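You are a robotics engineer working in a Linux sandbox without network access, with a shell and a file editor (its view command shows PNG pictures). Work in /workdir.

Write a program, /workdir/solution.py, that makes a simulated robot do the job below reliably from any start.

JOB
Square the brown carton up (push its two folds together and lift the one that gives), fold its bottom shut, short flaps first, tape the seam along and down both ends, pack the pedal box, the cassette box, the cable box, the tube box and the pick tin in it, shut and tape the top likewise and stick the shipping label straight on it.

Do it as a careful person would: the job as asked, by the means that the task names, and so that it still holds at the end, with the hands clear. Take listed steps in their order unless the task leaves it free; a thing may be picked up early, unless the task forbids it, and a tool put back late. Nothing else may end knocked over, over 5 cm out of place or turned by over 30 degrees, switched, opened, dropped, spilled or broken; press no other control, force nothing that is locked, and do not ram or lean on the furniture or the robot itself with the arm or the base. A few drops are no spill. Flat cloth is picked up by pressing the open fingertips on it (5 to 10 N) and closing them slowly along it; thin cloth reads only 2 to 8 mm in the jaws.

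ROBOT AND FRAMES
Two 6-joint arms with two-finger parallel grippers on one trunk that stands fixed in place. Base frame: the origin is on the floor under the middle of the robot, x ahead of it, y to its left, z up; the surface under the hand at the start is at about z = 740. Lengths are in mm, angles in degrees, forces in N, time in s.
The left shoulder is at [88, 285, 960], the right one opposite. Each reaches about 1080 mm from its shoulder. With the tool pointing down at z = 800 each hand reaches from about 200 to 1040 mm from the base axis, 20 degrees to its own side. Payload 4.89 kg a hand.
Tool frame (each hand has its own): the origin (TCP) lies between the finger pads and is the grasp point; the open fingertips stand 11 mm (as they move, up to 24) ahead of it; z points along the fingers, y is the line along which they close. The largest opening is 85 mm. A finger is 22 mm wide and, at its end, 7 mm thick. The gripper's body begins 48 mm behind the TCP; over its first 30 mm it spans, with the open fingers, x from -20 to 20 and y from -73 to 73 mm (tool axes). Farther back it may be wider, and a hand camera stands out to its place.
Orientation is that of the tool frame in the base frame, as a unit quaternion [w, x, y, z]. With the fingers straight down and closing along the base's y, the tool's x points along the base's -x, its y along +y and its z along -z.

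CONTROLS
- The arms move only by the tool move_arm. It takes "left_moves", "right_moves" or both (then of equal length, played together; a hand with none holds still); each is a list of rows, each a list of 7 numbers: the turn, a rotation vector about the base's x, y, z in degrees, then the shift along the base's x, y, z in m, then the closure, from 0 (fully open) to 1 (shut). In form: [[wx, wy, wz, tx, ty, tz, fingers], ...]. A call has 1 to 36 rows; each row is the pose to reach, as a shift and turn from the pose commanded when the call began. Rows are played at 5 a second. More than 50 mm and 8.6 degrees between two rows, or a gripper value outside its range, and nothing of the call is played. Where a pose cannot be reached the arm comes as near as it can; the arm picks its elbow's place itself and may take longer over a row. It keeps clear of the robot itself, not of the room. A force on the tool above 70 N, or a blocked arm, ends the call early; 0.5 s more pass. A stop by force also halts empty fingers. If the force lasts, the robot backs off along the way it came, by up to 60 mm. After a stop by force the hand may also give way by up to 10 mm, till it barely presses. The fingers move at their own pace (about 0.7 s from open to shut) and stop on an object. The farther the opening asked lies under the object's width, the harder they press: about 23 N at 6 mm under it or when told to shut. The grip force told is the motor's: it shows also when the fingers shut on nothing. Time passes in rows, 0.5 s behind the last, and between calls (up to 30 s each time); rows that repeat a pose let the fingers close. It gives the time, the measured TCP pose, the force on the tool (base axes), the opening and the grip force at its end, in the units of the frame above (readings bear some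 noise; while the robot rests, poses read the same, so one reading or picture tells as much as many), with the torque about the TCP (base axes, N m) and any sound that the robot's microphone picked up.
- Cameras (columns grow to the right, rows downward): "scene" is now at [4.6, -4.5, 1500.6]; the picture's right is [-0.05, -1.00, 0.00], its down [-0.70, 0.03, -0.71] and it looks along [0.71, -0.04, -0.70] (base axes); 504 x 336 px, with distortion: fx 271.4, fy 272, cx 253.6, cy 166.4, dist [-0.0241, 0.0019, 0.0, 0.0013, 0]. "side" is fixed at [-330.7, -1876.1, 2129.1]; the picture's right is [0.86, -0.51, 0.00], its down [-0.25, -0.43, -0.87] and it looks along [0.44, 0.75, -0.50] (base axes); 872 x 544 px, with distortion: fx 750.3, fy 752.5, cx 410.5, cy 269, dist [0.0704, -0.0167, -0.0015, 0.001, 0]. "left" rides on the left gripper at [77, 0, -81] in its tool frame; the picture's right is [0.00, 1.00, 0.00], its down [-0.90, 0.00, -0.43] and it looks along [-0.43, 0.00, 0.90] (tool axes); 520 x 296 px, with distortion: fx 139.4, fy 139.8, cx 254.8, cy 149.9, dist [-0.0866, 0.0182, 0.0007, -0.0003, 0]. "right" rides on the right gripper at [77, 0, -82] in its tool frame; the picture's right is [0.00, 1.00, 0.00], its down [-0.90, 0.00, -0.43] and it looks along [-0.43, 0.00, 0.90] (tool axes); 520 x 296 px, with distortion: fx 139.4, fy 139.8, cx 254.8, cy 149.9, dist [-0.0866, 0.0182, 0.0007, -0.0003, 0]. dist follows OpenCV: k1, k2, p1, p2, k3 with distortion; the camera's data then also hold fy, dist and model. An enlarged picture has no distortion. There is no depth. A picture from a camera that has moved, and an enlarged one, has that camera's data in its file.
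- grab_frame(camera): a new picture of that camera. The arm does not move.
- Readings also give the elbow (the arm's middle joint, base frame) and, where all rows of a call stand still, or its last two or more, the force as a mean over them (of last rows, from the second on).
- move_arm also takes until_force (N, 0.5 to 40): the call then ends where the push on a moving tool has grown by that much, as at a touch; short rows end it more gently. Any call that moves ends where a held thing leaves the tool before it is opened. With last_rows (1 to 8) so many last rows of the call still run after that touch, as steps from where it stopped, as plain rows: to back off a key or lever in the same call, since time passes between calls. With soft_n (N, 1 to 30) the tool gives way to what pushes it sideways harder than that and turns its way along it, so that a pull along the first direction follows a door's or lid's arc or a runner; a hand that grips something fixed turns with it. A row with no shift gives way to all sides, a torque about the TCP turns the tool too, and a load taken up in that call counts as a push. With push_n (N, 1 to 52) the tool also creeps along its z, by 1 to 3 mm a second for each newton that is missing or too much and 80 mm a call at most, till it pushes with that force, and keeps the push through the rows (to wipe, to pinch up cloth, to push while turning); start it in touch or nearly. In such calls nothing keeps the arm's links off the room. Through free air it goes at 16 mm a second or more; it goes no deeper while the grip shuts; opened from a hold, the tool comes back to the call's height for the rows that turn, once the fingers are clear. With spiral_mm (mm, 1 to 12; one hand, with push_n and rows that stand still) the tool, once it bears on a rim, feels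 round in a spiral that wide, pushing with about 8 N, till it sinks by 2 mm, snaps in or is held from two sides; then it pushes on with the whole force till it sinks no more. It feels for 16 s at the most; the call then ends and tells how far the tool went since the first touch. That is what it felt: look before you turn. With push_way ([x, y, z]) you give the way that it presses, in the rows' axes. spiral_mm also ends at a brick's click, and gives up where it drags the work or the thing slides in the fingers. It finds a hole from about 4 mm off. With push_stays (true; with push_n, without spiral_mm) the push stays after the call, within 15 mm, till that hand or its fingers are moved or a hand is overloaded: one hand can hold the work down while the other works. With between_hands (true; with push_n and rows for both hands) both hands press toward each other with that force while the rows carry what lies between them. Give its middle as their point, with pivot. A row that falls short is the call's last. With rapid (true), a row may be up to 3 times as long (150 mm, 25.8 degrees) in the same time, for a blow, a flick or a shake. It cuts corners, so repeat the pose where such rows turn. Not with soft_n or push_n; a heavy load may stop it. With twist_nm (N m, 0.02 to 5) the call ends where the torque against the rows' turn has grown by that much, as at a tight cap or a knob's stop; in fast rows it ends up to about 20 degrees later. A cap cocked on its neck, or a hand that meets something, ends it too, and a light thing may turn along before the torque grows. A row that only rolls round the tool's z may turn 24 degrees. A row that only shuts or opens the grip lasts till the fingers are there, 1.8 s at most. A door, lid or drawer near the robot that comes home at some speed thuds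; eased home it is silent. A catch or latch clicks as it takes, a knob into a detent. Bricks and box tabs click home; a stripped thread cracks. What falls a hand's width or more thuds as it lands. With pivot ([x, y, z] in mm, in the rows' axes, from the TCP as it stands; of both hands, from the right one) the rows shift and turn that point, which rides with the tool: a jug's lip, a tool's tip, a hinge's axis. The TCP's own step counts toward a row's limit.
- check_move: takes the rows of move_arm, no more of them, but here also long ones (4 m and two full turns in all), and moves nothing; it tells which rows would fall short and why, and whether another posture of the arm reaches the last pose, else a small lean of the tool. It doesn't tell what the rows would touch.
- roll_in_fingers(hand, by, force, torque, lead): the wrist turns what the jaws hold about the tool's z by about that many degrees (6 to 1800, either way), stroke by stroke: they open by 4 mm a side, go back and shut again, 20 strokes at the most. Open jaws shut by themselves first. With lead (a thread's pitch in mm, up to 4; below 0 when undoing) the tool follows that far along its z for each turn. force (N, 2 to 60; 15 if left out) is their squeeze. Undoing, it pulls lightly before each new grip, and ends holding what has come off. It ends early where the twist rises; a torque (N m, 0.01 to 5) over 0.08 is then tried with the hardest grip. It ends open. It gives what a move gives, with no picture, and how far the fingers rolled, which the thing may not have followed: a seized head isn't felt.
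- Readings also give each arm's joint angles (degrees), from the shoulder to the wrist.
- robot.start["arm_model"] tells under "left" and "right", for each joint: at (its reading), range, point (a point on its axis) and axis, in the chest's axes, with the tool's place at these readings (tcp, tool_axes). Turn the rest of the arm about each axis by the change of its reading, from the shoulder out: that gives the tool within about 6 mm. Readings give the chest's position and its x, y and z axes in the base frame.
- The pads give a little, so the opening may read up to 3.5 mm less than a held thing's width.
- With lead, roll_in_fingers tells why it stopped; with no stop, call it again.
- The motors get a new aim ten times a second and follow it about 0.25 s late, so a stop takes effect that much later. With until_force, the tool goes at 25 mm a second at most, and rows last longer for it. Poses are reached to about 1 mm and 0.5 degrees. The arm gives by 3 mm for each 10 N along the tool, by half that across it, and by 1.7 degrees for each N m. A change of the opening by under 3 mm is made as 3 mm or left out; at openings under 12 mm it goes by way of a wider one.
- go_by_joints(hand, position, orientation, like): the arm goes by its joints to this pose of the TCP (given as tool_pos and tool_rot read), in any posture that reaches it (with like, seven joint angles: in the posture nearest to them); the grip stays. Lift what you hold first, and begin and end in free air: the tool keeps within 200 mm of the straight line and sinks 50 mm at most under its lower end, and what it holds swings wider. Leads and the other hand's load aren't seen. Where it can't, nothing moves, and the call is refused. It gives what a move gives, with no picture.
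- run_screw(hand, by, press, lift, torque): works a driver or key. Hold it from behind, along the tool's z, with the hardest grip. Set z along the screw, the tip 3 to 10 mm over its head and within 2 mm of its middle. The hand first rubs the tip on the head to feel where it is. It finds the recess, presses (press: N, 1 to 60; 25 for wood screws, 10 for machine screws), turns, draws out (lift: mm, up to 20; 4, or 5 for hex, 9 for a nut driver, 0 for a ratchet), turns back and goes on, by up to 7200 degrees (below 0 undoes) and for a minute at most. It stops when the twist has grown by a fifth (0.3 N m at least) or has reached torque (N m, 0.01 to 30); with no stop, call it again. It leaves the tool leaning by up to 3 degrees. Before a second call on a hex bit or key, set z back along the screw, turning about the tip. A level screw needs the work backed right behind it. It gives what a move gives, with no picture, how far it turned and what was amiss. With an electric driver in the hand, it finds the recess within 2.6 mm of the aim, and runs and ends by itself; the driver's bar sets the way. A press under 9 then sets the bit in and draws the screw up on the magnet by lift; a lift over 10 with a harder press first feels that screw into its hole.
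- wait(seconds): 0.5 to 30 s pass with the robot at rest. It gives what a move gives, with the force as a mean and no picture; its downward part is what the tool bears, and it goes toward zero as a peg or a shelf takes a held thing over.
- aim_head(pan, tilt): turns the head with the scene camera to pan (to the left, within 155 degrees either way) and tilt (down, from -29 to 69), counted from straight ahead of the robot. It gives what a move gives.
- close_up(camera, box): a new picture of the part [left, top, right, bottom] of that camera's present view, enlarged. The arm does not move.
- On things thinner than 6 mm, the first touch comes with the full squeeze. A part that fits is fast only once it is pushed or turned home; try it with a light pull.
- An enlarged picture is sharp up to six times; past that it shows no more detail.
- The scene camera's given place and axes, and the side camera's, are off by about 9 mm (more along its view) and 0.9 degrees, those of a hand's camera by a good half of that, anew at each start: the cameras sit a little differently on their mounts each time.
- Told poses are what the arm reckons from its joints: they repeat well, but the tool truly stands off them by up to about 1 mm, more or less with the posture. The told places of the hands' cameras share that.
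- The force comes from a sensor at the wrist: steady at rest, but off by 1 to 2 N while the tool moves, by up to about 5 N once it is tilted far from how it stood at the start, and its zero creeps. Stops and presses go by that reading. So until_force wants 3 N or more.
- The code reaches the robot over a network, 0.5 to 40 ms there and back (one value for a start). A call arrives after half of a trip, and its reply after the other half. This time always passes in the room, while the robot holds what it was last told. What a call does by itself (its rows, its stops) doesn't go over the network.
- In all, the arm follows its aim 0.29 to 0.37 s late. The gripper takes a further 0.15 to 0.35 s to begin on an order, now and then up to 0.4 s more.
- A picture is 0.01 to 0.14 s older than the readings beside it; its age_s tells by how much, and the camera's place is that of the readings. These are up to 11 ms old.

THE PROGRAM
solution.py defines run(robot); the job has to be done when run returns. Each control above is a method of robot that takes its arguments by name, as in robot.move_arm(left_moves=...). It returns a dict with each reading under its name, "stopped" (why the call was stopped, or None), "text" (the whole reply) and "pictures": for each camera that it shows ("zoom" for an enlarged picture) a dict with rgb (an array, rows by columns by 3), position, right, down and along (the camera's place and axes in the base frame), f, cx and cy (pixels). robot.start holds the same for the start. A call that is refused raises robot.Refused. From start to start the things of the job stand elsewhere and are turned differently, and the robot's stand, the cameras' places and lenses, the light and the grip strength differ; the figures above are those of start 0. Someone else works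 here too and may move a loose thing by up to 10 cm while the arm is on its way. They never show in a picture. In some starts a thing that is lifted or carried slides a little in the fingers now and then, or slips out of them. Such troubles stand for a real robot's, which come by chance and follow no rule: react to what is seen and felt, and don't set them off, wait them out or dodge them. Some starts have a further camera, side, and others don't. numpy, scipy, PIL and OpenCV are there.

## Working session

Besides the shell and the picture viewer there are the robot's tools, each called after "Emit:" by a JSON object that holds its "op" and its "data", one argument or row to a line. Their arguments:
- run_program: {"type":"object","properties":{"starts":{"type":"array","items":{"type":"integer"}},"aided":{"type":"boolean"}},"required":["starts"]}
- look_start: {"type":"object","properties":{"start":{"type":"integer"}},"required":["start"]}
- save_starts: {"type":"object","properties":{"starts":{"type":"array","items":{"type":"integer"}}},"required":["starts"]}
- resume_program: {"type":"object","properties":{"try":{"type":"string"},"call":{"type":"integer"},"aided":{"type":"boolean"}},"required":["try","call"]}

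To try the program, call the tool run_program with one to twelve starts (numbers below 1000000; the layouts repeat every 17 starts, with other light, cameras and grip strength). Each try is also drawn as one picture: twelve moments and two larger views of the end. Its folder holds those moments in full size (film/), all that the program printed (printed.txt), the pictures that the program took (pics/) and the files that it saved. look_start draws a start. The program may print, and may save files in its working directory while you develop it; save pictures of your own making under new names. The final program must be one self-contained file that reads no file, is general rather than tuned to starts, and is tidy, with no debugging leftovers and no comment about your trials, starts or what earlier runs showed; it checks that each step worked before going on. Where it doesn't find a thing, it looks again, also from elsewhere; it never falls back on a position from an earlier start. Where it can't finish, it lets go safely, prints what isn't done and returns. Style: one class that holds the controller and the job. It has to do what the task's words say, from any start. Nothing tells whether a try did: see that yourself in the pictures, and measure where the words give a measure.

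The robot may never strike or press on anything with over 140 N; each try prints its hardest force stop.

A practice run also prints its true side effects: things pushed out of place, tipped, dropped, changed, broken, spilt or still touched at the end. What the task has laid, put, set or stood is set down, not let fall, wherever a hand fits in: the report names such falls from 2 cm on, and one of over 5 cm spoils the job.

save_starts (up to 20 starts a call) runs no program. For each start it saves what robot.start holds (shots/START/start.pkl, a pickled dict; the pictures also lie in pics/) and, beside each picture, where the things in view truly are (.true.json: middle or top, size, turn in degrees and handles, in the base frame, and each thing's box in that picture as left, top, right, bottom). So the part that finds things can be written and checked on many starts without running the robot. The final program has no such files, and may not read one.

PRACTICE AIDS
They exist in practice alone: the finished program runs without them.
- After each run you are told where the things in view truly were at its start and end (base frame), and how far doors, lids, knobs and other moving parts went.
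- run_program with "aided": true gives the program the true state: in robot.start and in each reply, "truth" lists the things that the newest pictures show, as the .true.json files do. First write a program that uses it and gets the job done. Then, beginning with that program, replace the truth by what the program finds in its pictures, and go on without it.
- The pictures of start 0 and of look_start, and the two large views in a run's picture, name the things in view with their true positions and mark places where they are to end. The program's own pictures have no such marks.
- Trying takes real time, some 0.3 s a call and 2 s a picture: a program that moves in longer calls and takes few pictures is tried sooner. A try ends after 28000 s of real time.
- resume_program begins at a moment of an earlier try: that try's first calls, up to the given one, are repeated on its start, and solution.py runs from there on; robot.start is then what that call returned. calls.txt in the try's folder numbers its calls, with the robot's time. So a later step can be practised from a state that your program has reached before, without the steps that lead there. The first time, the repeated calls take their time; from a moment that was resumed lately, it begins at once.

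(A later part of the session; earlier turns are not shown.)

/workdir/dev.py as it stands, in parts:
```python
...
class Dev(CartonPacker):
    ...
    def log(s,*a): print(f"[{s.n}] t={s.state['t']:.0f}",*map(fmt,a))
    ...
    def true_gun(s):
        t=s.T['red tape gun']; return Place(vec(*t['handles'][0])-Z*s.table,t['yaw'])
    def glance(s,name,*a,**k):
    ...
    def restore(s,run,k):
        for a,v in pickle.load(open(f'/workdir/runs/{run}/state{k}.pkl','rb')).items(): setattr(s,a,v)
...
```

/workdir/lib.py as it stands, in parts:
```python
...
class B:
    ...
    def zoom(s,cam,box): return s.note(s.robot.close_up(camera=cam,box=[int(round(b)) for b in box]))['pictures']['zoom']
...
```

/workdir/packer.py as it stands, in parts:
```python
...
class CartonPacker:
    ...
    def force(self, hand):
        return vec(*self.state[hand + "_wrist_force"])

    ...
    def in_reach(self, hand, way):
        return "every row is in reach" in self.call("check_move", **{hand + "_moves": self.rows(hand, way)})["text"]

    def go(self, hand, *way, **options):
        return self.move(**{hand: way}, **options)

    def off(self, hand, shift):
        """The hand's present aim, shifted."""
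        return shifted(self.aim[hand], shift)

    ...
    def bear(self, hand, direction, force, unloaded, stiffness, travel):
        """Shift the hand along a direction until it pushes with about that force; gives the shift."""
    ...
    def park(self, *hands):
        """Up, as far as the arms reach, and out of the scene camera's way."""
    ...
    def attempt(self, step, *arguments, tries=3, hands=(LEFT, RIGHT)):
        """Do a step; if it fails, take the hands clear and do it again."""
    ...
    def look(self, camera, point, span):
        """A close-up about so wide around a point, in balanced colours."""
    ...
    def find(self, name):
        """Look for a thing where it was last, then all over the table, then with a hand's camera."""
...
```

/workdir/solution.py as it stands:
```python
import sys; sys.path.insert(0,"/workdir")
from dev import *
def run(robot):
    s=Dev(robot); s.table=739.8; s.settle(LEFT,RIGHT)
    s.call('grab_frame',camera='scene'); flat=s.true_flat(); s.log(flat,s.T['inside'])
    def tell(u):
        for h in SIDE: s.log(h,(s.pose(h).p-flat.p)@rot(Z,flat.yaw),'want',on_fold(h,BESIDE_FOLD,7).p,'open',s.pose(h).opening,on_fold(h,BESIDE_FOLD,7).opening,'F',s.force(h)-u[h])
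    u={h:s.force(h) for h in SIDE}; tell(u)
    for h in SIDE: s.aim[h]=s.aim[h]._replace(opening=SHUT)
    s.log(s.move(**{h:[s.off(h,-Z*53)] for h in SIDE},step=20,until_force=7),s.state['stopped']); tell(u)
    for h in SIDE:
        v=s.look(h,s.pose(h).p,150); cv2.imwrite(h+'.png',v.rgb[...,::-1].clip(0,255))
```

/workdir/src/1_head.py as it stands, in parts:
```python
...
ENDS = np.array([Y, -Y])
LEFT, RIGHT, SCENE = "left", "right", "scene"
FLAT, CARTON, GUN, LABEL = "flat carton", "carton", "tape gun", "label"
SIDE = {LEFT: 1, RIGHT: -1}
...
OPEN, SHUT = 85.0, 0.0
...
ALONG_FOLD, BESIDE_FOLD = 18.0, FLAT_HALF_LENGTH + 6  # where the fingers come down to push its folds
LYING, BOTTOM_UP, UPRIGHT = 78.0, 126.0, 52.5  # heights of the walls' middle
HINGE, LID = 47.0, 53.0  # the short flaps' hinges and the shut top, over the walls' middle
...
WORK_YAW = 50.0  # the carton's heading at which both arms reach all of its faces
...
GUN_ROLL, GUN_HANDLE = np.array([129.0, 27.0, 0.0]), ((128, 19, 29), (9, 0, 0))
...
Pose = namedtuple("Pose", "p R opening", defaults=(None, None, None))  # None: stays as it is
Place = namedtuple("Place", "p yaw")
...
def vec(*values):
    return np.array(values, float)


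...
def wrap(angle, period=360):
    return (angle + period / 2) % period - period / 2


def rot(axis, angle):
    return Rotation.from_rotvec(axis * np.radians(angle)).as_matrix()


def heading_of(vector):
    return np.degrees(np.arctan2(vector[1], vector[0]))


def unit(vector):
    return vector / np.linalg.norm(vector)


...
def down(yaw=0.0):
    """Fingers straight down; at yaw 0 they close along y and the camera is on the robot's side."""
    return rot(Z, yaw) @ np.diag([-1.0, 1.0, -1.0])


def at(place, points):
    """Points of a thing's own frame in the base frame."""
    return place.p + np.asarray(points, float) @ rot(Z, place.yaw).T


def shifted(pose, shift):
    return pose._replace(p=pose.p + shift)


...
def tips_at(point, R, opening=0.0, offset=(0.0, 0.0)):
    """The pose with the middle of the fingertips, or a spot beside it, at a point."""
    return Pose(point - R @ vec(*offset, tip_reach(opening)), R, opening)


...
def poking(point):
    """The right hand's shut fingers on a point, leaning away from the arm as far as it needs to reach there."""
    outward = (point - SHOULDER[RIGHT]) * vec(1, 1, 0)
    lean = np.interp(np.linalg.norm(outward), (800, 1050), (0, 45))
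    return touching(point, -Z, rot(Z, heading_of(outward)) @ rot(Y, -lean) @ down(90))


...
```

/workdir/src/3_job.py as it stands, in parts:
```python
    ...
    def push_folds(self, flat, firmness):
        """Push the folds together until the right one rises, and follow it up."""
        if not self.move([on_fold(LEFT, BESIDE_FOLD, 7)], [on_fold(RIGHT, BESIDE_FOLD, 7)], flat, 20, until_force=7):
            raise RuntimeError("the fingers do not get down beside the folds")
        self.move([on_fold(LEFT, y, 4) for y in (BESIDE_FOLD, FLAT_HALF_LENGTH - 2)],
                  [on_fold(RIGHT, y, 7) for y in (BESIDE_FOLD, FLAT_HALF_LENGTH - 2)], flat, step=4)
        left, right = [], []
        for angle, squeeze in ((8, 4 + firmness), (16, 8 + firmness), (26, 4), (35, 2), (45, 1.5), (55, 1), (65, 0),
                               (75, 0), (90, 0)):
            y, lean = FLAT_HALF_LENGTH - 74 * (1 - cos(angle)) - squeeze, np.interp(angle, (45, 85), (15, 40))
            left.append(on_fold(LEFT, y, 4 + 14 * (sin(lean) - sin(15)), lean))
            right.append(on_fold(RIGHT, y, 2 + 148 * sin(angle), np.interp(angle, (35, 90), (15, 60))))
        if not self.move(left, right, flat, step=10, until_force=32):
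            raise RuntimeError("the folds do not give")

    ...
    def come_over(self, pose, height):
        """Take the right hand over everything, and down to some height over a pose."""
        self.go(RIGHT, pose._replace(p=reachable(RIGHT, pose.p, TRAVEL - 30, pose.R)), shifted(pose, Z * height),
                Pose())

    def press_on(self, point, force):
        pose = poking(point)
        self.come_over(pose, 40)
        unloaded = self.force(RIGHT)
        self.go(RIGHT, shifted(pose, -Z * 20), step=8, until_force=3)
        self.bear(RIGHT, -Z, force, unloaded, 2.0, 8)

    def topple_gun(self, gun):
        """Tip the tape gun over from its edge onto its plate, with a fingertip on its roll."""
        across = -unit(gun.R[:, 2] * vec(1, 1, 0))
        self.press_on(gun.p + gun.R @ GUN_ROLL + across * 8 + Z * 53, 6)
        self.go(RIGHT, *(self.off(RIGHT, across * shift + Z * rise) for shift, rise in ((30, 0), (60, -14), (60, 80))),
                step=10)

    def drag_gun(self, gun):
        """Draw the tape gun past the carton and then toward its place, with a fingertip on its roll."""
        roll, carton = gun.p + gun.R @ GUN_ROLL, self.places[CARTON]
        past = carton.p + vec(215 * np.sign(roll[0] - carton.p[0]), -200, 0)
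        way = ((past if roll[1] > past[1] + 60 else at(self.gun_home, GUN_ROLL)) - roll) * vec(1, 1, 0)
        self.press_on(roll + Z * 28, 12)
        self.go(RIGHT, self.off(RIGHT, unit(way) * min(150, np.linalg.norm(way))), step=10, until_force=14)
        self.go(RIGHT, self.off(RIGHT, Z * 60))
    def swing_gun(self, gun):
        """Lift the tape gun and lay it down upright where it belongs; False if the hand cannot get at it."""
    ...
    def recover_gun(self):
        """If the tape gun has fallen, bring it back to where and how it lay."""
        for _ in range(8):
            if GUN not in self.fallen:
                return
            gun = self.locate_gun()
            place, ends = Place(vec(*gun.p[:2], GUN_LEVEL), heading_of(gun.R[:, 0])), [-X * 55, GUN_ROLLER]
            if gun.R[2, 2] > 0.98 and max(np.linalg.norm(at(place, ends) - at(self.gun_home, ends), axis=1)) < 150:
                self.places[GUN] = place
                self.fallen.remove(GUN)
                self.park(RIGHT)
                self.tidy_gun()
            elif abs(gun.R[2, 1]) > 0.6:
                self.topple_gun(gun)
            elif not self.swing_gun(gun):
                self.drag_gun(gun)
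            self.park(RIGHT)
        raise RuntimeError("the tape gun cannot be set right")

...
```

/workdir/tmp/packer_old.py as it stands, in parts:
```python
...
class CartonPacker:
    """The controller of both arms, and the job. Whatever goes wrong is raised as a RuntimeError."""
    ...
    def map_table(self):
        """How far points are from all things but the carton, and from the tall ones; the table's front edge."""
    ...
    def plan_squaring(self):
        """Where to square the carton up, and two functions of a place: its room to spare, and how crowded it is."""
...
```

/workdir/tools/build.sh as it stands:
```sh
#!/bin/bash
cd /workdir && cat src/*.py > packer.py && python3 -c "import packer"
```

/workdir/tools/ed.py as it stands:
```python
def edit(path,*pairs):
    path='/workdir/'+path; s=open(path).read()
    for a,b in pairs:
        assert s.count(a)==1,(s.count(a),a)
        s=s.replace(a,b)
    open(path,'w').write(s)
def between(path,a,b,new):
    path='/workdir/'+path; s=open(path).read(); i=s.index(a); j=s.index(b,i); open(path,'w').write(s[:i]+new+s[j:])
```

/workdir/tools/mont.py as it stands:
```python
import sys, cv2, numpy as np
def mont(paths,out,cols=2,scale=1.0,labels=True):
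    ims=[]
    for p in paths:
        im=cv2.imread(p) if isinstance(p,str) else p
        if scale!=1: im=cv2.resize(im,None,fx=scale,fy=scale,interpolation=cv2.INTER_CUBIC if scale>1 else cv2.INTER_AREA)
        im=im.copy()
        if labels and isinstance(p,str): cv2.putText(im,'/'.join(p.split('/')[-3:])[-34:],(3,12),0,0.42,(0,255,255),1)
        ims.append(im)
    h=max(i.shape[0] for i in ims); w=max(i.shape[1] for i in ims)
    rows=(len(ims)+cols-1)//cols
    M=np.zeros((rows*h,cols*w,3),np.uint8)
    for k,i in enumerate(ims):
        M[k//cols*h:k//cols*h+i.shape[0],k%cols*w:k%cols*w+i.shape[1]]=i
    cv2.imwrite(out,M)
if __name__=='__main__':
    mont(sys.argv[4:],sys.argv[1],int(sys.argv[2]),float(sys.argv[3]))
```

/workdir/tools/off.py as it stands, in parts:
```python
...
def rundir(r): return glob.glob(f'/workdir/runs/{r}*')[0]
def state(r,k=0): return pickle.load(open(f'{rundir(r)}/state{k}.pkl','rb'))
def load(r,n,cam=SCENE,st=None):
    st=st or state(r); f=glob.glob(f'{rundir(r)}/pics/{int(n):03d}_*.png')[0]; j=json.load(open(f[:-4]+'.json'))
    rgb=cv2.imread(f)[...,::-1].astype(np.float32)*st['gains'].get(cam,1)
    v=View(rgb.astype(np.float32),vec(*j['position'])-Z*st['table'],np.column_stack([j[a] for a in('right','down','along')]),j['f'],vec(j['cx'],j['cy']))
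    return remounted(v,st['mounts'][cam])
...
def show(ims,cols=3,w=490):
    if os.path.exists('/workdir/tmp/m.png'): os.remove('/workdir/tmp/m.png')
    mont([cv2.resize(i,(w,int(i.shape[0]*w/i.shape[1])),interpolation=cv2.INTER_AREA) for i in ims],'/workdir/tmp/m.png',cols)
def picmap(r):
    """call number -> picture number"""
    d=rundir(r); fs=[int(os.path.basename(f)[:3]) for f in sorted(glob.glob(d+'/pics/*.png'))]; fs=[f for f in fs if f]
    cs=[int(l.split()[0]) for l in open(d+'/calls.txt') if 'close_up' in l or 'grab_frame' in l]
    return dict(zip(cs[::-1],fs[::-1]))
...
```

```bash
cd /workdir && cat > tmp/plans2.py <<'E'
import sys; sys.path[:0]=['/workdir/tools','/workdir/tmp']
from off import *
import packer_old
r='097_start75'; st=state(r); d=rundir(r)
fs=[(json.load(open(f))['f'],int(os.path.basename(f)[:3])) for f in sorted(glob.glob(d+'/pics/*zoom.json')) if 55<int(os.path.basename(f)[:3])<110 and json.load(open(f))['position'][2]>1400]
m=min(fs)[0]; ns=[n for f,n in fs if f<m*1.02]; print(ns)
v=load(r,ns[-1],SCENE,st); pl=dict(st['places']); pl[GUN]=shifted(pl[GUN],-Y*28)
for mod in (packer_old,packer):
    s=mod.CartonPacker.__new__(mod.CartonPacker); s.find=lambda n: pl[n]; s.look=lambda *a:v
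    g,sp,_=s.plan_squaring(); _,tall,_=s.map_table()
    print(g,sp(g),tall(at(g,np.vstack([ENDS*(BESIDE_FOLD+36)+X*(ALONG_FOLD+x) for x in (-20,0,20)]))).reshape(3,2).min(0))
E
python3 tmp/plans2.py; grep -n "def touching" -A12 src/1_head.py; grep -n "def tips_at" -A8 src/1_head.py;  grep -n "def tip_reach" -A6 src/1_head.py; grep -n "def swinging_way" -A20 src/1_head.py; grep -n "def hand_gap" -A16 src/1_head.py; grep -n "def down" -A5 src/1_head.py
```

```text
[63, 77, 80]
Place(p=array([660., -65.,   0.]), yaw=-15) 12.848795315003958 [34.  20.7]
Place(p=array([660., -65.,   0.]), yaw=-15) 12.848795315003958 [34.  20.7]
175:def touching(point, normal, R, opening=0.0):
176-    """The pose whose foremost fingertip corner lies in the plane through the point."""
177-    foremost = 11 * abs(normal @ R[:, 0]) + (opening / 2 + 7) * abs(normal @ R[:, 1])
178-    return tips_at(point - normal * foremost, R, opening)
179-
180-
181-def block(size, middle=(0, 0, 0)):
182-    return np.array(list(product((-0.5, 0.5), repeat=3))) * size + middle
183-
184-
185-def line(start, end, spacing=4.0):
186-    start, end = vec(*start), vec(*end)
187-    return np.linspace(start, end, max(2, int(np.linalg.norm(end - start) / spacing)))
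170:def tips_at(point, R, opening=0.0, offset=(0.0, 0.0)):
171-    """The pose with the middle of the fingertips, or a spot beside it, at a point."""
172-    return Pose(point - R @ vec(*offset, tip_reach(opening)), R, opening)
173-
174-
175-def touching(point, normal, R, opening=0.0):
176-    """The pose whose foremost fingertip corner lies in the plane through the point."""
177-    foremost = 11 * abs(normal @ R[:, 0]) + (opening / 2 + 7) * abs(normal @ R[:, 1])
178-    return tips_at(point - normal * foremost, R, opening)
165:def tip_reach(opening):
166-    """How far the fingertips stand ahead of the TCP."""
167-    return np.sqrt(57.5 ** 2 - (opening / 2 - 5.7) ** 2) - 33
168-
169-
170-def tips_at(point, R, opening=0.0, offset=(0.0, 0.0)):
171-    """The pose with the middle of the fingertips, or a spot beside it, at a point."""
286:def swinging_way(gun, goal, lean, facing):
287-    """Poses that take the fallen gun by its handle's end, so that it hangs nose down, and lay it down upright."""
288-    flipped, end = gun.R[2, 2] < 0, gun.p - gun.R[:, 0] * 26 - Z * 4
289-    first, last = (wrap(yaw + facing - 20) + 20 - facing for yaw in (heading_of(gun.R[:, 0]), goal.yaw + 180 * flipped))
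290-
291-    def astride(point, yaw, back):
292-        return tips_at(point, rot(Z, yaw) @ rot(Y, -back) @ down(facing), 22)._replace(opening=8)
293-
294-    def aloft(point, yaw, back, height=370):
295-        pose = astride(point, yaw, back)
296-        return pose._replace(p=reachable(RIGHT, pose.p, height, pose.R))
297-
298-    def laying(angle):
299-        back = min(1, angle / 65) * 38 - 48 if flipped else 48
300-        return astride(at(goal, (-25 + 285 * (1 - cos(angle)), 0, 268 * sin(angle) + 2)), last, back)
301-
302-    ahead = rot(Z, first) @ X
303-    return [astride(end, first, lean), aloft(end + ahead * 25, first, lean, 150),
304-            aloft(end + ahead * 70, first, lean, 270), aloft(vec(end[0], min(end[1], -250), 0), first, lean),
305-            aloft(goal.p, first, 48),
306-            *(aloft(goal.p, yaw, 22) for yaw in np.linspace(first, last, 5)),
371:def hand_gap(pose, obstacles):
372-    points = pose.p + hand_outline(pose.opening) @ pose.R.T
373-    return min(points[:, 2].min(), *(gap_to(box, points).min() for box in obstacles))
374-
375-
376-def grasp_on(size, depth, play, shift=0.0, pitch=0.0):
377-    """Fingers that reach some depth down an item's sides."""
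378-    grip = tips_at(vec(-shift, 0, size[2] - depth), down() @ rot(Y, pitch), size[1])
379-    return Grasp(size, grip._replace(opening=min(OPEN, size[1] + play)))
380-
381-
382-def best_grasp(box, others, heading):
383-    """The grasp on a box, however it lies, that leaves the hand most room: that room, the grasp and the hand's pose.
384-
385-    The wrist turns by 117 degrees to either side of a heading.
386-    """
387-    up, options = np.argmax(np.abs(box.R[2])), []
110:def down(yaw=0.0):
111-    """Fingers straight down; at yaw 0 they close along y and the camera is on the robot's side."""
112-    return rot(Z, yaw) @ np.diag([-1.0, 1.0, -1.0])
113-
114-
115-def at(place, points):
```

```bash
cd /workdir && grep -n "^def rot" -A4 src/1_head.py; grep -n "^def wrap" -A3 src/1_head.py; grep -n "^def placed" -A8 src/1_head.py; grep -n "self.level, self.height" src/3_job.py; grep -n "press_on\|poking" src/*.py; python3 - <<'E'
import sys; sys.path.insert(0,'tools')
from off import *
print({c:p for c,p in sorted(picmap('113_start123').items()) if 525<p<590})
E
sed -n 515,540p runs/113_start123/calls.txt | awk '{printf "%s:%s:%s ", $1,$2,substr($4,1,5)}'; cat runs/091_*/solution.py | head -50
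```

```text
90:def rot(axis, angle):
91-    return Rotation.from_rotvec(axis * np.radians(angle)).as_matrix()
92-
93-
94-def heading_of(vector):
--
102:def rotvec(R):
103-    return np.degrees(Rotation.from_matrix(R).as_rotvec())
104-
105-
106-def turned(vector):
86:def wrap(angle, period=360):
87-    return (angle + period / 2) % period - period / 2
88-
89-
124:def placed(frame, pose):
125-    """A pose given in a thing's own frame, in the base frame."""
126-    if frame is None:
127-        return pose
128-    return Pose(None if pose.p is None else at(frame, pose.p),
129-                None if pose.R is None else rot(Z, frame.yaw) @ pose.R, pose.opening)
130-
131-
132-def completed(pose, before):
132:        self.level, self.height = BOTTOM_UP, BOTTOM_UP + HINGE + 2
217:        self.level, self.height = UPRIGHT, UPRIGHT + HINGE + 2
src/1_head.py:279:def poking(point):
src/3_job.py:383:    def press_on(self, point, force):
src/3_job.py:384:        pose = poking(point)
src/3_job.py:393:        self.press_on(gun.p + gun.R @ GUN_ROLL + across * 8 + Z * 53, 6)
src/3_job.py:402:        self.press_on(roll + Z * 28, 12)
{476: 526, 477: 527, 479: 529, 480: 530, 506: 557, 507: 558, 512: 564, 513: 565, 515: 567, 516: 568, 518: 570, 519: 571, 521: 573, 522: 574, 534: 586, 535: 587, 537: 589}
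515:848.1:grab_ 516:848.1:close 517:849.8:move_ 518:849.9:grab_ 519:849.9:close 520:853.2:move_ 521:853.3:grab_ 522:853.3:close 523:856.2:move_ 524:859.3:move_ 525:860.4:move_ 526:861.5:move_ 527:862.7:move_ 528:864.6:move_ 529:865.5:move_ 530:866.8:move_ 531:868.9:move_ 532:870.0:move_ 533:874.3:move_ 534:874.3:close 535:874.3:close 536:875.8:move_ 537:875.9:grab_ 538:875.9:close 539:877.6:move_ 540:877.7:grab_ import sys; sys.path[:0]=['/workdir','/workdir/tmp']
from gundev import *
def run(robot):
    s=G(robot); k=45 if s.pose(LEFT).p[1]<pickle.load(open('/workdir/runs/072_start45/state2.pkl','rb'))['aim'][LEFT].p[1]+6 else 46
    s.restore(f'072_start{k}',2); s.gun_home=None
    s.trial({45:[(.55,),(.7,),(.85,),(.99,)],46:[(.62,),(.78,),(.7,1),(.55,1),(.4,1)]}[k])
```

```bash
cd /workdir && cat tmp/gundev.py | head -40; python3 - <<'E'
import sys; sys.path.insert(0,'tools')
from ed import edit
edit('src/3_job.py',
('''    def press_on(self, point, force):
        pose = poking(point)
        self.come_over(pose, 40)
        unloaded = self.force(RIGHT)
        self.go(RIGHT, shifted(pose, -Z * 20), step=8, until_force=3)
        self.bear(RIGHT, -Z, force, unloaded, 2.0, 8)

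    def topple_gun(self, gun):
        """Tip the tape gun over from its edge onto its plate, with a fingertip on its roll."""
        across = -unit(gun.R[:, 2] * vec(1, 1, 0))
        self.press_on(gun.p + gun.R @ GUN_ROLL + across * 8 + Z * 53, 6)
        self.go(RIGHT, *(self.off(RIGHT, across * shift + Z * rise) for shift, rise in ((30, 0), (60, -14), (60, 80))),
                step=10)
''','''    def topple_gun(self, gun):
        """Take the tape gun by its roll and tip it from its edge onto its plate; False if that is out of reach."""
        for lean in (0, 25, -25):
            way = tipping_way(gun, lean)
            grip = way[0]._replace(opening=OPEN)
            if self.in_reach(RIGHT, [shifted(grip, Z * 60), *way]):
                self.come_over(grip, 60)
                if self.go(RIGHT, grip, step=15, until_force=10):
                    self.grip(way[0].opening, RIGHT)
                    self.go(RIGHT, *way, step=10, until_force=18)
                    self.grip(OPEN, RIGHT)
                return self.go(RIGHT, self.off(RIGHT, self.aim[RIGHT].R[:, 2] * -50), step=10)
        return False
'''),
('''        self.press_on(roll + Z * 28, 12)
''','''        poke = poking(roll + Z * 28)
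        self.come_over(poke, 45)
        unloaded = self.force(RIGHT)
        self.go(RIGHT, shifted(poke, -Z * 20), step=8, until_force=3)
        self.bear(RIGHT, -Z, 12, unloaded, 2.0, 8)
'''),
('''            elif abs(gun.R[2, 1]) > 0.6:
                self.topple_gun(gun)
            elif not self.swing_gun(gun):
                self.drag_gun(gun)
''','''            elif not (self.topple_gun(gun) if abs(gun.R[2, 1]) > 0.6 else self.swing_gun(gun)):
                self.drag_gun(gun)
'''))
edit('src/1_head.py',
('''def swinging_way(gun, goal, lean, facing):
''','''def tipping_way(gun, lean):
    """Poses that hold the roll of the gun that stands on its edge, and tilt it about the rim of its plate."""
    across, roll = -unit(gun.R[:, 2] * vec(1, 1, 0)), gun.p + gun.R @ GUN_ROLL
    rim = roll * vec(1, 1, 0) + across * 28
    p, R, _ = tips_at(roll + Z * 28, down(wrap(heading_of(across) + 90, 180)) @ rot(Y, lean), 50)
    tilts = ((rot(np.cross(Z, across), angle), rise) for angle, rise in ((0, 0), (8, 3), (25, 3), (45, 3), (55, 1)))
    return [Pose(rim + tilt @ (p - rim) + Z * rise, tilt @ R, 40) for tilt, rise in tilts]


def swinging_way(gun, goal, lean, facing):
'''))
E
sh tools/build.sh
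cat > solution.py <<'E'
import sys; sys.path.insert(0,"/workdir")
from dev import *
class W(Dev):
    def locate_gun(s):
        g=super().locate_gun(); t=s.T['red tape gun']; s.log('gun',g.p,'z-row',g.R[2]*10,'yaw',heading_of(g.R[:,0]),'true',t['handles'],t['yaw'],t.get('tilt')); return g
    def call(s,c,**a):
        r=super().call(c,**a)
        if a.get('until_force') in (10,18):
            s.log(a['until_force'],r['stopped'] and r['stopped'][:40],s.pose(RIGHT).p,s.pose(RIGHT).opening,s.force(RIGHT))
            cv2.imwrite(f'tr_{s.n:03d}.png',s.look(SCENE,s.pose(RIGHT).p,500).rgb[...,::-1].clip(0,255).astype(np.uint8))
        return r
def run(robot):
    s=W(robot); s.restore('115_start123',0); s.aim={h:s.pose(h) for h in SIDE}
    s.level,s.height=UPRIGHT,UPRIGHT+HINGE+2; s.gun_home=s.places[GUN]; s.places[CARTON]=Place(vec(700,-15,0),WORK_YAW)
    s.park(LEFT,RIGHT); s.log(s.find(CARTON)); s.fallen.add(GUN)
    s.attempt(s.recover_gun,tries=2); s.log('done',s.find(GUN),s.gun_home)
E
```

```text
import sys,glob; sys.path.insert(0,'/workdir')
from dev import *
class G(Dev):
    data=[]
    def true_pose(s):
        t=s.T.get('red tape gun')
        if not t: return None
        p=vec(*t['handles'][0])-Z*s.table; c=vec(*t['centre'])-Z*s.table-p
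        def f(v):
            R=turned(v); return [*(R@vec(91,16,0)-c), np.degrees(np.arccos(np.clip(R[2,2],-1,1)))-t['tilt'], wrap(heading_of(R[:,0])-t['yaw'])]
        r=min((least_squares(f,rotvec(rot(Z,t['yaw'])@rot(X,a))) for a in (10,80,170,-80,-10,-170)),key=lambda r:r.cost)
        return Box(p,turned(r.x),None)
    def locate_gun(s):
        s.locs=getattr(s,'locs',0)+1
        if s.locs>7: raise KeyError('enough')
        s.T.pop('red tape gun',0); real=packer.spot_fallen_gun
        def spy(views):
            f=real(views); g=s.true_pose()
            s.data.append(([v._replace(rgb=v.rgb.clip(0,255).astype(np.uint8)) for v in views],g)); pickle.dump(s.data,open('gun.pkl','wb'))
            b=f and f.place
            s.log('lies',len(s.data)-1,*([f.fit,b.p.round(),round(heading_of(b.R[:,0])),(100*b.R[2]).round()] if f else []),*(['err',((b.p-g.p)@g.R).round(),rotvec(g.R.T@b.R).round()] if f and g else []))
            return f
        packer.spot_fallen_gun=spy
        try: return super().locate_gun()
        finally: packer.spot_fallen_gun=real
    def grip_handle(s,grip):
        (GUN in s.fallen) and s.log('grip slant',np.degrees(np.arccos(-grip.R[2,2]))); super().grip_handle(grip)
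    def drag_gun(s,gun): s.log('drag'); super().drag_gun(gun)
    def drop(s,phase,back=False):
        c,top,grip=s.places[CARTON],s.height,gun_grip(); go=s.go
        def dropping(hand,*way,step=45,turn=8,**k):
            if len(way)<4: return go(hand,*way,step=step,turn=turn,**k)
            del s.go; rows=[s.aim[RIGHT]]
            for v in way:
                u=rows[-1]; v=completed(v,u); n=int(max(distance(u,v)/step,angle_between(u,v)/turn))+1; rows+=[between(u,v,(i+1)/n) for i in range(n)]
            k=max(1,int(phase*len(rows))); s.loads.pop(RIGHT); s.log('DROP',phase,back,rows[min(k,len(rows)-1)].p.round())
            go(RIGHT,*[w._replace(opening=50 if i>=k-1 else 8) for i,w in enumerate(rows[:k+3])][1:],Pose(),Pose()); raise StopIteration
        with suppress(StopIteration):
            if back:
                s.take_gun(); pose=lambda y,z,l: placed(c,with_roller_at(grip,y,top+z,l))
```

Emit:
{"op": "resume_program", "data": {
  "try": "113_start123",
  "call": 511,
  "aided": true
}}

```text
start 123: the program ran to its end; ended at 966 s after 96 calls; force stops 0; side effects: none; picture: runs/117_start123/film.png
truly, at the start (base frame, mm): brown carton middle [621.0, -77.0, 742.0], turned -19.0 degrees; pedal box middle [507.0, 300.0, 764.0], turned 84.0 degrees; brown carton inside top [606.0, -119.0, 818.0], turned -19.0 degrees; cassette box middle [596.0, 286.0, 780.0], turned 79.0 degrees; cable box middle [688.0, 262.0, 759.0], turned 85.0 degrees; tube box middle [554.0, 406.0, 762.0], turned 169.0 degrees; pick tin middle [691.0, 378.0, 755.0], turned 175.0 degrees; shipping label middle [645.0, -586.0, 815.0], turned -71.0 degrees; brown carton front bottom flap middle [591.0, -161.0, 742.0], turned to 0.0 degrees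 (shut 90.0, open 0.0); brown carton left bottom flap middle [559.0, -146.0, 748.0], turned to 0.0 degrees (shut 90.0, open 0.0); white order tray middle [607.0, 325.0, 746.0], turned 81.0 degrees; brown carton back bottom flap middle [733.0, -211.0, 751.0], turned to 0.0 degrees (shut 90.0, open 0.0); brown carton left wall middle [587.0, -66.0, 748.0], turned to 2.0 degrees (shut 90.0, open 0.0); brown carton back wall middle [762.0, -127.0, 751.0], turned to 178.0 degrees (shut 90.0, open 0.0); red tape gun middle [652.0, -394.0, 769.0], turned -1.0 degrees; brown carton left top flap middle [615.0, 15.0, 748.0], turned to 0.0 degrees (shut 90.0, open 0.0)
truly, at the end (base frame, mm): brown carton middle [757.0, 46.0, 792.0], turned -41.0 degrees; pedal box middle [665.0, 32.0, 767.0], turned 48.0 degrees; brown carton inside top [706.0, -11.0, 748.0], turned -41.0 degrees; cassette box middle [772.0, -64.0, 783.0], turned 49.0 degrees; cable box middle [729.0, -25.0, 761.0], turned 50.0 degrees; tube box middle [662.0, 34.0, 805.0], turned -131.0 degrees; pick tin middle [730.0, -24.0, 787.0], turned -131.0 degrees; shipping label middle [645.0, -586.0, 815.0], turned -71.0 degrees; label feeder middle [648.0, -585.0, 777.0], turned -71.0 degrees; red tape gun middle [652.0, -392.0, 769.0], turned 0.0 degrees; white order tray middle [607.0, 325.0, 746.0], turned 81.0 degrees
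truly, parts that move: brown carton front bottom flap turns from 90 (shut) to 0 (open) degrees: 0 at the start, -0.8 to 90.3 on the way, 90 at the end; brown carton left bottom flap turns from 90 (shut) to 0 (open) degrees: 0 at the start, 0 to 99.4 on the way, 89.7 at the end; brown carton back bottom flap turns from 90 (shut) to 0 (open) degrees: 0 at the start, 0 to 90.3 on the way, 90 at the end; brown carton left wall turns from 90 (shut) to 0 (open) degrees: 2 at the start, 2 to 90.9 on the way, 87.5 at the end; brown carton back wall turns from 90 (shut) to 0 (open) degrees: 178 at the start, 89.1 to 178 on the way, 92.5 at the end; brown carton left top flap turns from 90 (shut) to 0 (open) degrees: 0 at the start, 0 to 98.4 on the way, 90 at the end; brown carton front top flap turns from 90 (shut) to 0 (open) degrees: 0 at the start, 0 to 90.3 on the way, 90.3 at the end; brown carton back top flap turns from 90 (shut) to 0 (open) degrees: 0 at the start, -38.3 to 90.3 on the way, 90.2 at the end
[4] t=849 (710,-12,48.8)
[15] t=856 gun [ 558.8 -401.    23. ] z-row [-1.5 -9.5 -2.7] yaw 164.0 true ((543.0 -397.0 758.0)) -16.0 90
[18] t=864 10 None [ 442.  -360.    27.4] 85.3 [-0.2 -0.5  0.5]
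[21] t=869 18 None [ 450.5 -325.8   39.6] 40.0 [ 0.6 -5.6  2.2]
[37] t=884 gun [ 560.  -401.2   22. ] z-row [-1.5 -9.5 -2.7] yaw 164.3 true ((543.0 -397.0 758.0)) -16.0 90
[40] t=892 10 None [ 442.8 -360.5   26.8] 85.3 [ 0.  -0.2  0.2]
[43] t=897 18 None [ 450.7 -327.3   39.2] 40.3 [ 0.4 -5.6  2.3]
[59] t=912 gun [ 543.3 -397.2   28. ] z-row [ 0.5 10.  -0.3] yaw -14.9 true ((543.0 -397.0 758.0)) -16.0 90
[62] t=920 10 None [ 666.6 -430.3  110.3] 85.3 [-0.1 -1.  -0.1]
[65] t=927 18 None [ 692.9 -330.9   87.8] 49.9 [ 0.1 -5.2 -1.9]
[81] t=942 gun [ 554.6 -369.2   28. ] z-row [ 0.  0. 10.] yaw -3.5 true ((552.0 -369.0 769.0)) -4.0 0
[96] t=966 done (562,-409,0.7) (562,-410,-0.0)
```

```bash
cd /workdir; grep -n "def red_of_gun" -B8 -A40 src/1_head.py; ls runs/*/gun.pkl; cat tools/gunfit.py; grep -n "^COLOURS" -A12 src/1_head.py; grep -n "def coloured" -A16 src/1_head.py
```

```text
675-    for start in starts:
676-        shape = silhouette(view, [at(start, solid) for solid in solids])
677-        mask = np.any([patch for patch in patches if np.any(patch & shape)], 0)
678-        if np.sum(mask) > 0.25 * shape.sum():
679-            found.append(fit_solids(view, mask, hidden, solids, [start]))
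680-    return max(found, key=lambda one: one.fit, default=None)
681-
682-
683:def red_of_gun(view, gun):
684-    """Where a view shows the tape gun's handle and hub; from below, its plate covers part of them."""
685-    side = np.sign((view.origin - gun.p) @ gun.R[:, 2])
686-    handle, hub, plate = (silhouette(view, [gun.p + solid @ gun.R.T])
687-                          for solid in (block(*GUN_HANDLE), GUN_ROLL + ring(35) + Z * 24 * side, GUN_PLATE))
688-    return (handle | hub) & ~plate if side < 0 else handle | hub
689-
690-
691-def spot_fallen_gun(views):
692-    """The tape gun, however it lies, by its red parts in four views; the last one is from above, any may be hidden."""
693-    patches = [[(middle_of(view, patch, GUN_LEVEL), patch) for patch in red_patches(view)] for view in views]
694-    hull = np.vstack([block(*GUN_HANDLE), GUN_PLATE, *(GUN_ROLL + ring(53) + Z * z for z in (-25, 25))])
695-    seen, found = [hsv(view.rgb)[2] > 45 for view in views], []
696-    for middle, handle in patches[-1][:4]:
697-        masks = [np.any([patch for other, patch in some if np.linalg.norm(other - middle) < 170], 0)
698-                 for some in patches]
699-        spread = on_level(views[-1], np.argwhere(handle)[:, ::-1], GUN_LEVEL) - middle
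700-        heading = heading_of(np.linalg.eigh(spread.T @ spread)[1][:, -1])
701-
702-        def gun_at(state):
703-            return Box(state[:3], rot(Z, state[3]) @ rot(Y, state[4]) @ rot(X, state[5]), None)
704-
705-        def overlap(state):
706-            gun = gun_at(state)
707-            shapes, lowest = [red_of_gun(view, gun) for view in views], gun.p[2] + np.min(hull @ gun.R[2])
708-            shares = sorted(np.count_nonzero(shape & mask) / (1 + np.count_nonzero(shape & free | mask))
709-                            for shape, mask, free in zip(shapes, masks, seen))
710-            return np.average(shares, weights=(0.3, 1, 1, 1)) - min(abs(lowest), 20) / 250
711-
712-        starts = [vec(*middle, heading + turn, 0, roll) for turn, roll in product((0, 180), range(0, 360, 90))]
713-        rough = [climb(overlap, start, (10, 10, 10, 8, 8, 20), 0) for start in sorted(starts, key=overlap)[-4:]]
714-        state, fit = climb(overlap, max(rough, key=lambda result: result[1])[0], (4, 4, 4, 3, 3, 8), 2)
715-        found.append(Found(gun_at(state), fit))
716-    return max(found, key=lambda one: one.fit, default=None)
717-
718-
719-def hub_offset(view, hand):
720-    """How far the held gun's hub is shifted and pitched from its due place, by the dark groove round it."""
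721-    dark, grip = grooves(view.rgb[..., 0]).clip(0, 0.4), gun_grip()
722-
723-    def along_groove(image, offset):
runs/083_start45/gun.pkl
runs/084_start45/gun.pkl
runs/085_start45/gun.pkl
runs/086_start45/gun.pkl
runs/088_start45/gun.pkl
runs/089_start46/gun.pkl
runs/090_start45/gun.pkl
runs/091_start46/gun.pkl
runs/097_start79/gun.pkl
import sys,time; sys.path[:0]=['/workdir','/workdir/tools']
from off import *
def test(f,pics=None):
    for i,(vs,g,*_) in enumerate(pickle.load(open(f,'rb'))):
        vs=[v._replace(rgb=v.rgb.astype(np.float32)) for v in vs]; t=time.time(); r=spot_fallen_gun(vs); b=r and r.place
        print(f[5:16],i,g and (g.p,100*g.R[2]),'|',r and (round(r.fit,2),g and ((b.p-g.p)@g.R,rotvec(g.R.T@b.R))),f'{time.time()-t:.0f}s')
        if pics is not None and (i in pics):
            ims=[]
            for v in vs:
                im=bgr(v)
                if b: cv2.drawContours(im,cv2.findContours(red_of_gun(v,b).astype(np.uint8),0,1)[0],-1,(0,255,0),1)
                ims.append(im)
            yield ims
if __name__=='__main__':
    ims=[]
    for a in sys.argv[1:]:
        r,*p=a.split(':'); ims+=sum(test(glob.glob(f'runs/{r}*/gun.pkl')[0],p and eval('['+p[0]+']')),[])
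    if ims: show(ims,4,370)
50:COLOURS = {"purple": [(245, 310, 0.2)], "teal": [(150, 205, 0.2)], "red": [(335, 369, 0.42)],
51-           "orange": [(9, 21, 0.5), (21, 31, 0.68)], "yellow": [(38, 44, 0.55), (44, 66, 0.3)]}
52-# The same for faces that are lit or glare: a range of hue and the least chroma.
53-LIT_COLOURS = {"purple": (240, 310, 30), "teal": (150, 205, 30), "red": (335, 369, 40), "orange": (9, 26.5, 70),
54-               "yellow": (44, 66, 50)}
55-
56-Item = namedtuple("Item", "name colour size depth")  # depth: how far the fingers reach down its sides
57-ITEMS = [Item("pedal box", "purple", (110, 55, 40), 26), Item("cassette box", "teal", (112, 36, 72), 25),
58-         Item("cable box", "orange", (90, 50, 30), 18), Item("tube box", "red", (85, 36, 36), 14),
59-         Item("pick tin", "yellow", (57, 40, 22), 15)]
60-
61-Pose = namedtuple("Pose", "p R opening", defaults=(None, None, None))  # None: stays as it is
62-Place = namedtuple("Place", "p yaw")
503:def coloured(rgb, colour):
504-    hue, saturation, value = hsv(rgb)
505-    if colour == "white":
506-        return (saturation < 0.26) & (value > 100)
507-    if colour == "wood":
508-        return (hue > 18) & (hue < 43) & (saturation > 0.26) & (saturation < 0.68) & (value > 45)
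509-    return (value > 28) & np.any([((hue - low) % 360 < high - low) & (saturation > least)
510-                                  for low, high, least in COLOURS[colour]], 0)
511-
512-
513-def lit(rgb, colour):
514-    hue, saturation, value = hsv(rgb)
515-    low, high, least = LIT_COLOURS[colour]
516-    hue = hue + 33 - np.median(np.append(hue[coloured(rgb, "wood")], 33))
517-    return (((hue - low) % 360 < high - low) & (saturation * value > least) | coloured(rgb, colour)) & (value > 75)
518-
519-
```

```bash
cd /workdir && python3 - <<'E'
import sys; sys.path.insert(0,'tools')
from off import *
fs=sorted(glob.glob('runs/117_start123/pics/*zoom.png')); print([os.path.basename(f)[:3] for f in fs])
d='runs/113_start123/pics/'
show([cv2.resize(cv2.imread(glob.glob(d+f'{n}_*.png')[0]),(700,440)) for n in (565,568,571,574)],2,700)
E
```

```text
['569', '570', '571', '574', '577', '580', '584', '587', '592', '593', '596', '599', '602', '606', '610', '615', '616', '619', '622', '625', '629', '632', '637', '638', '641', '644', '648', '651', '653', '660', '663']
```

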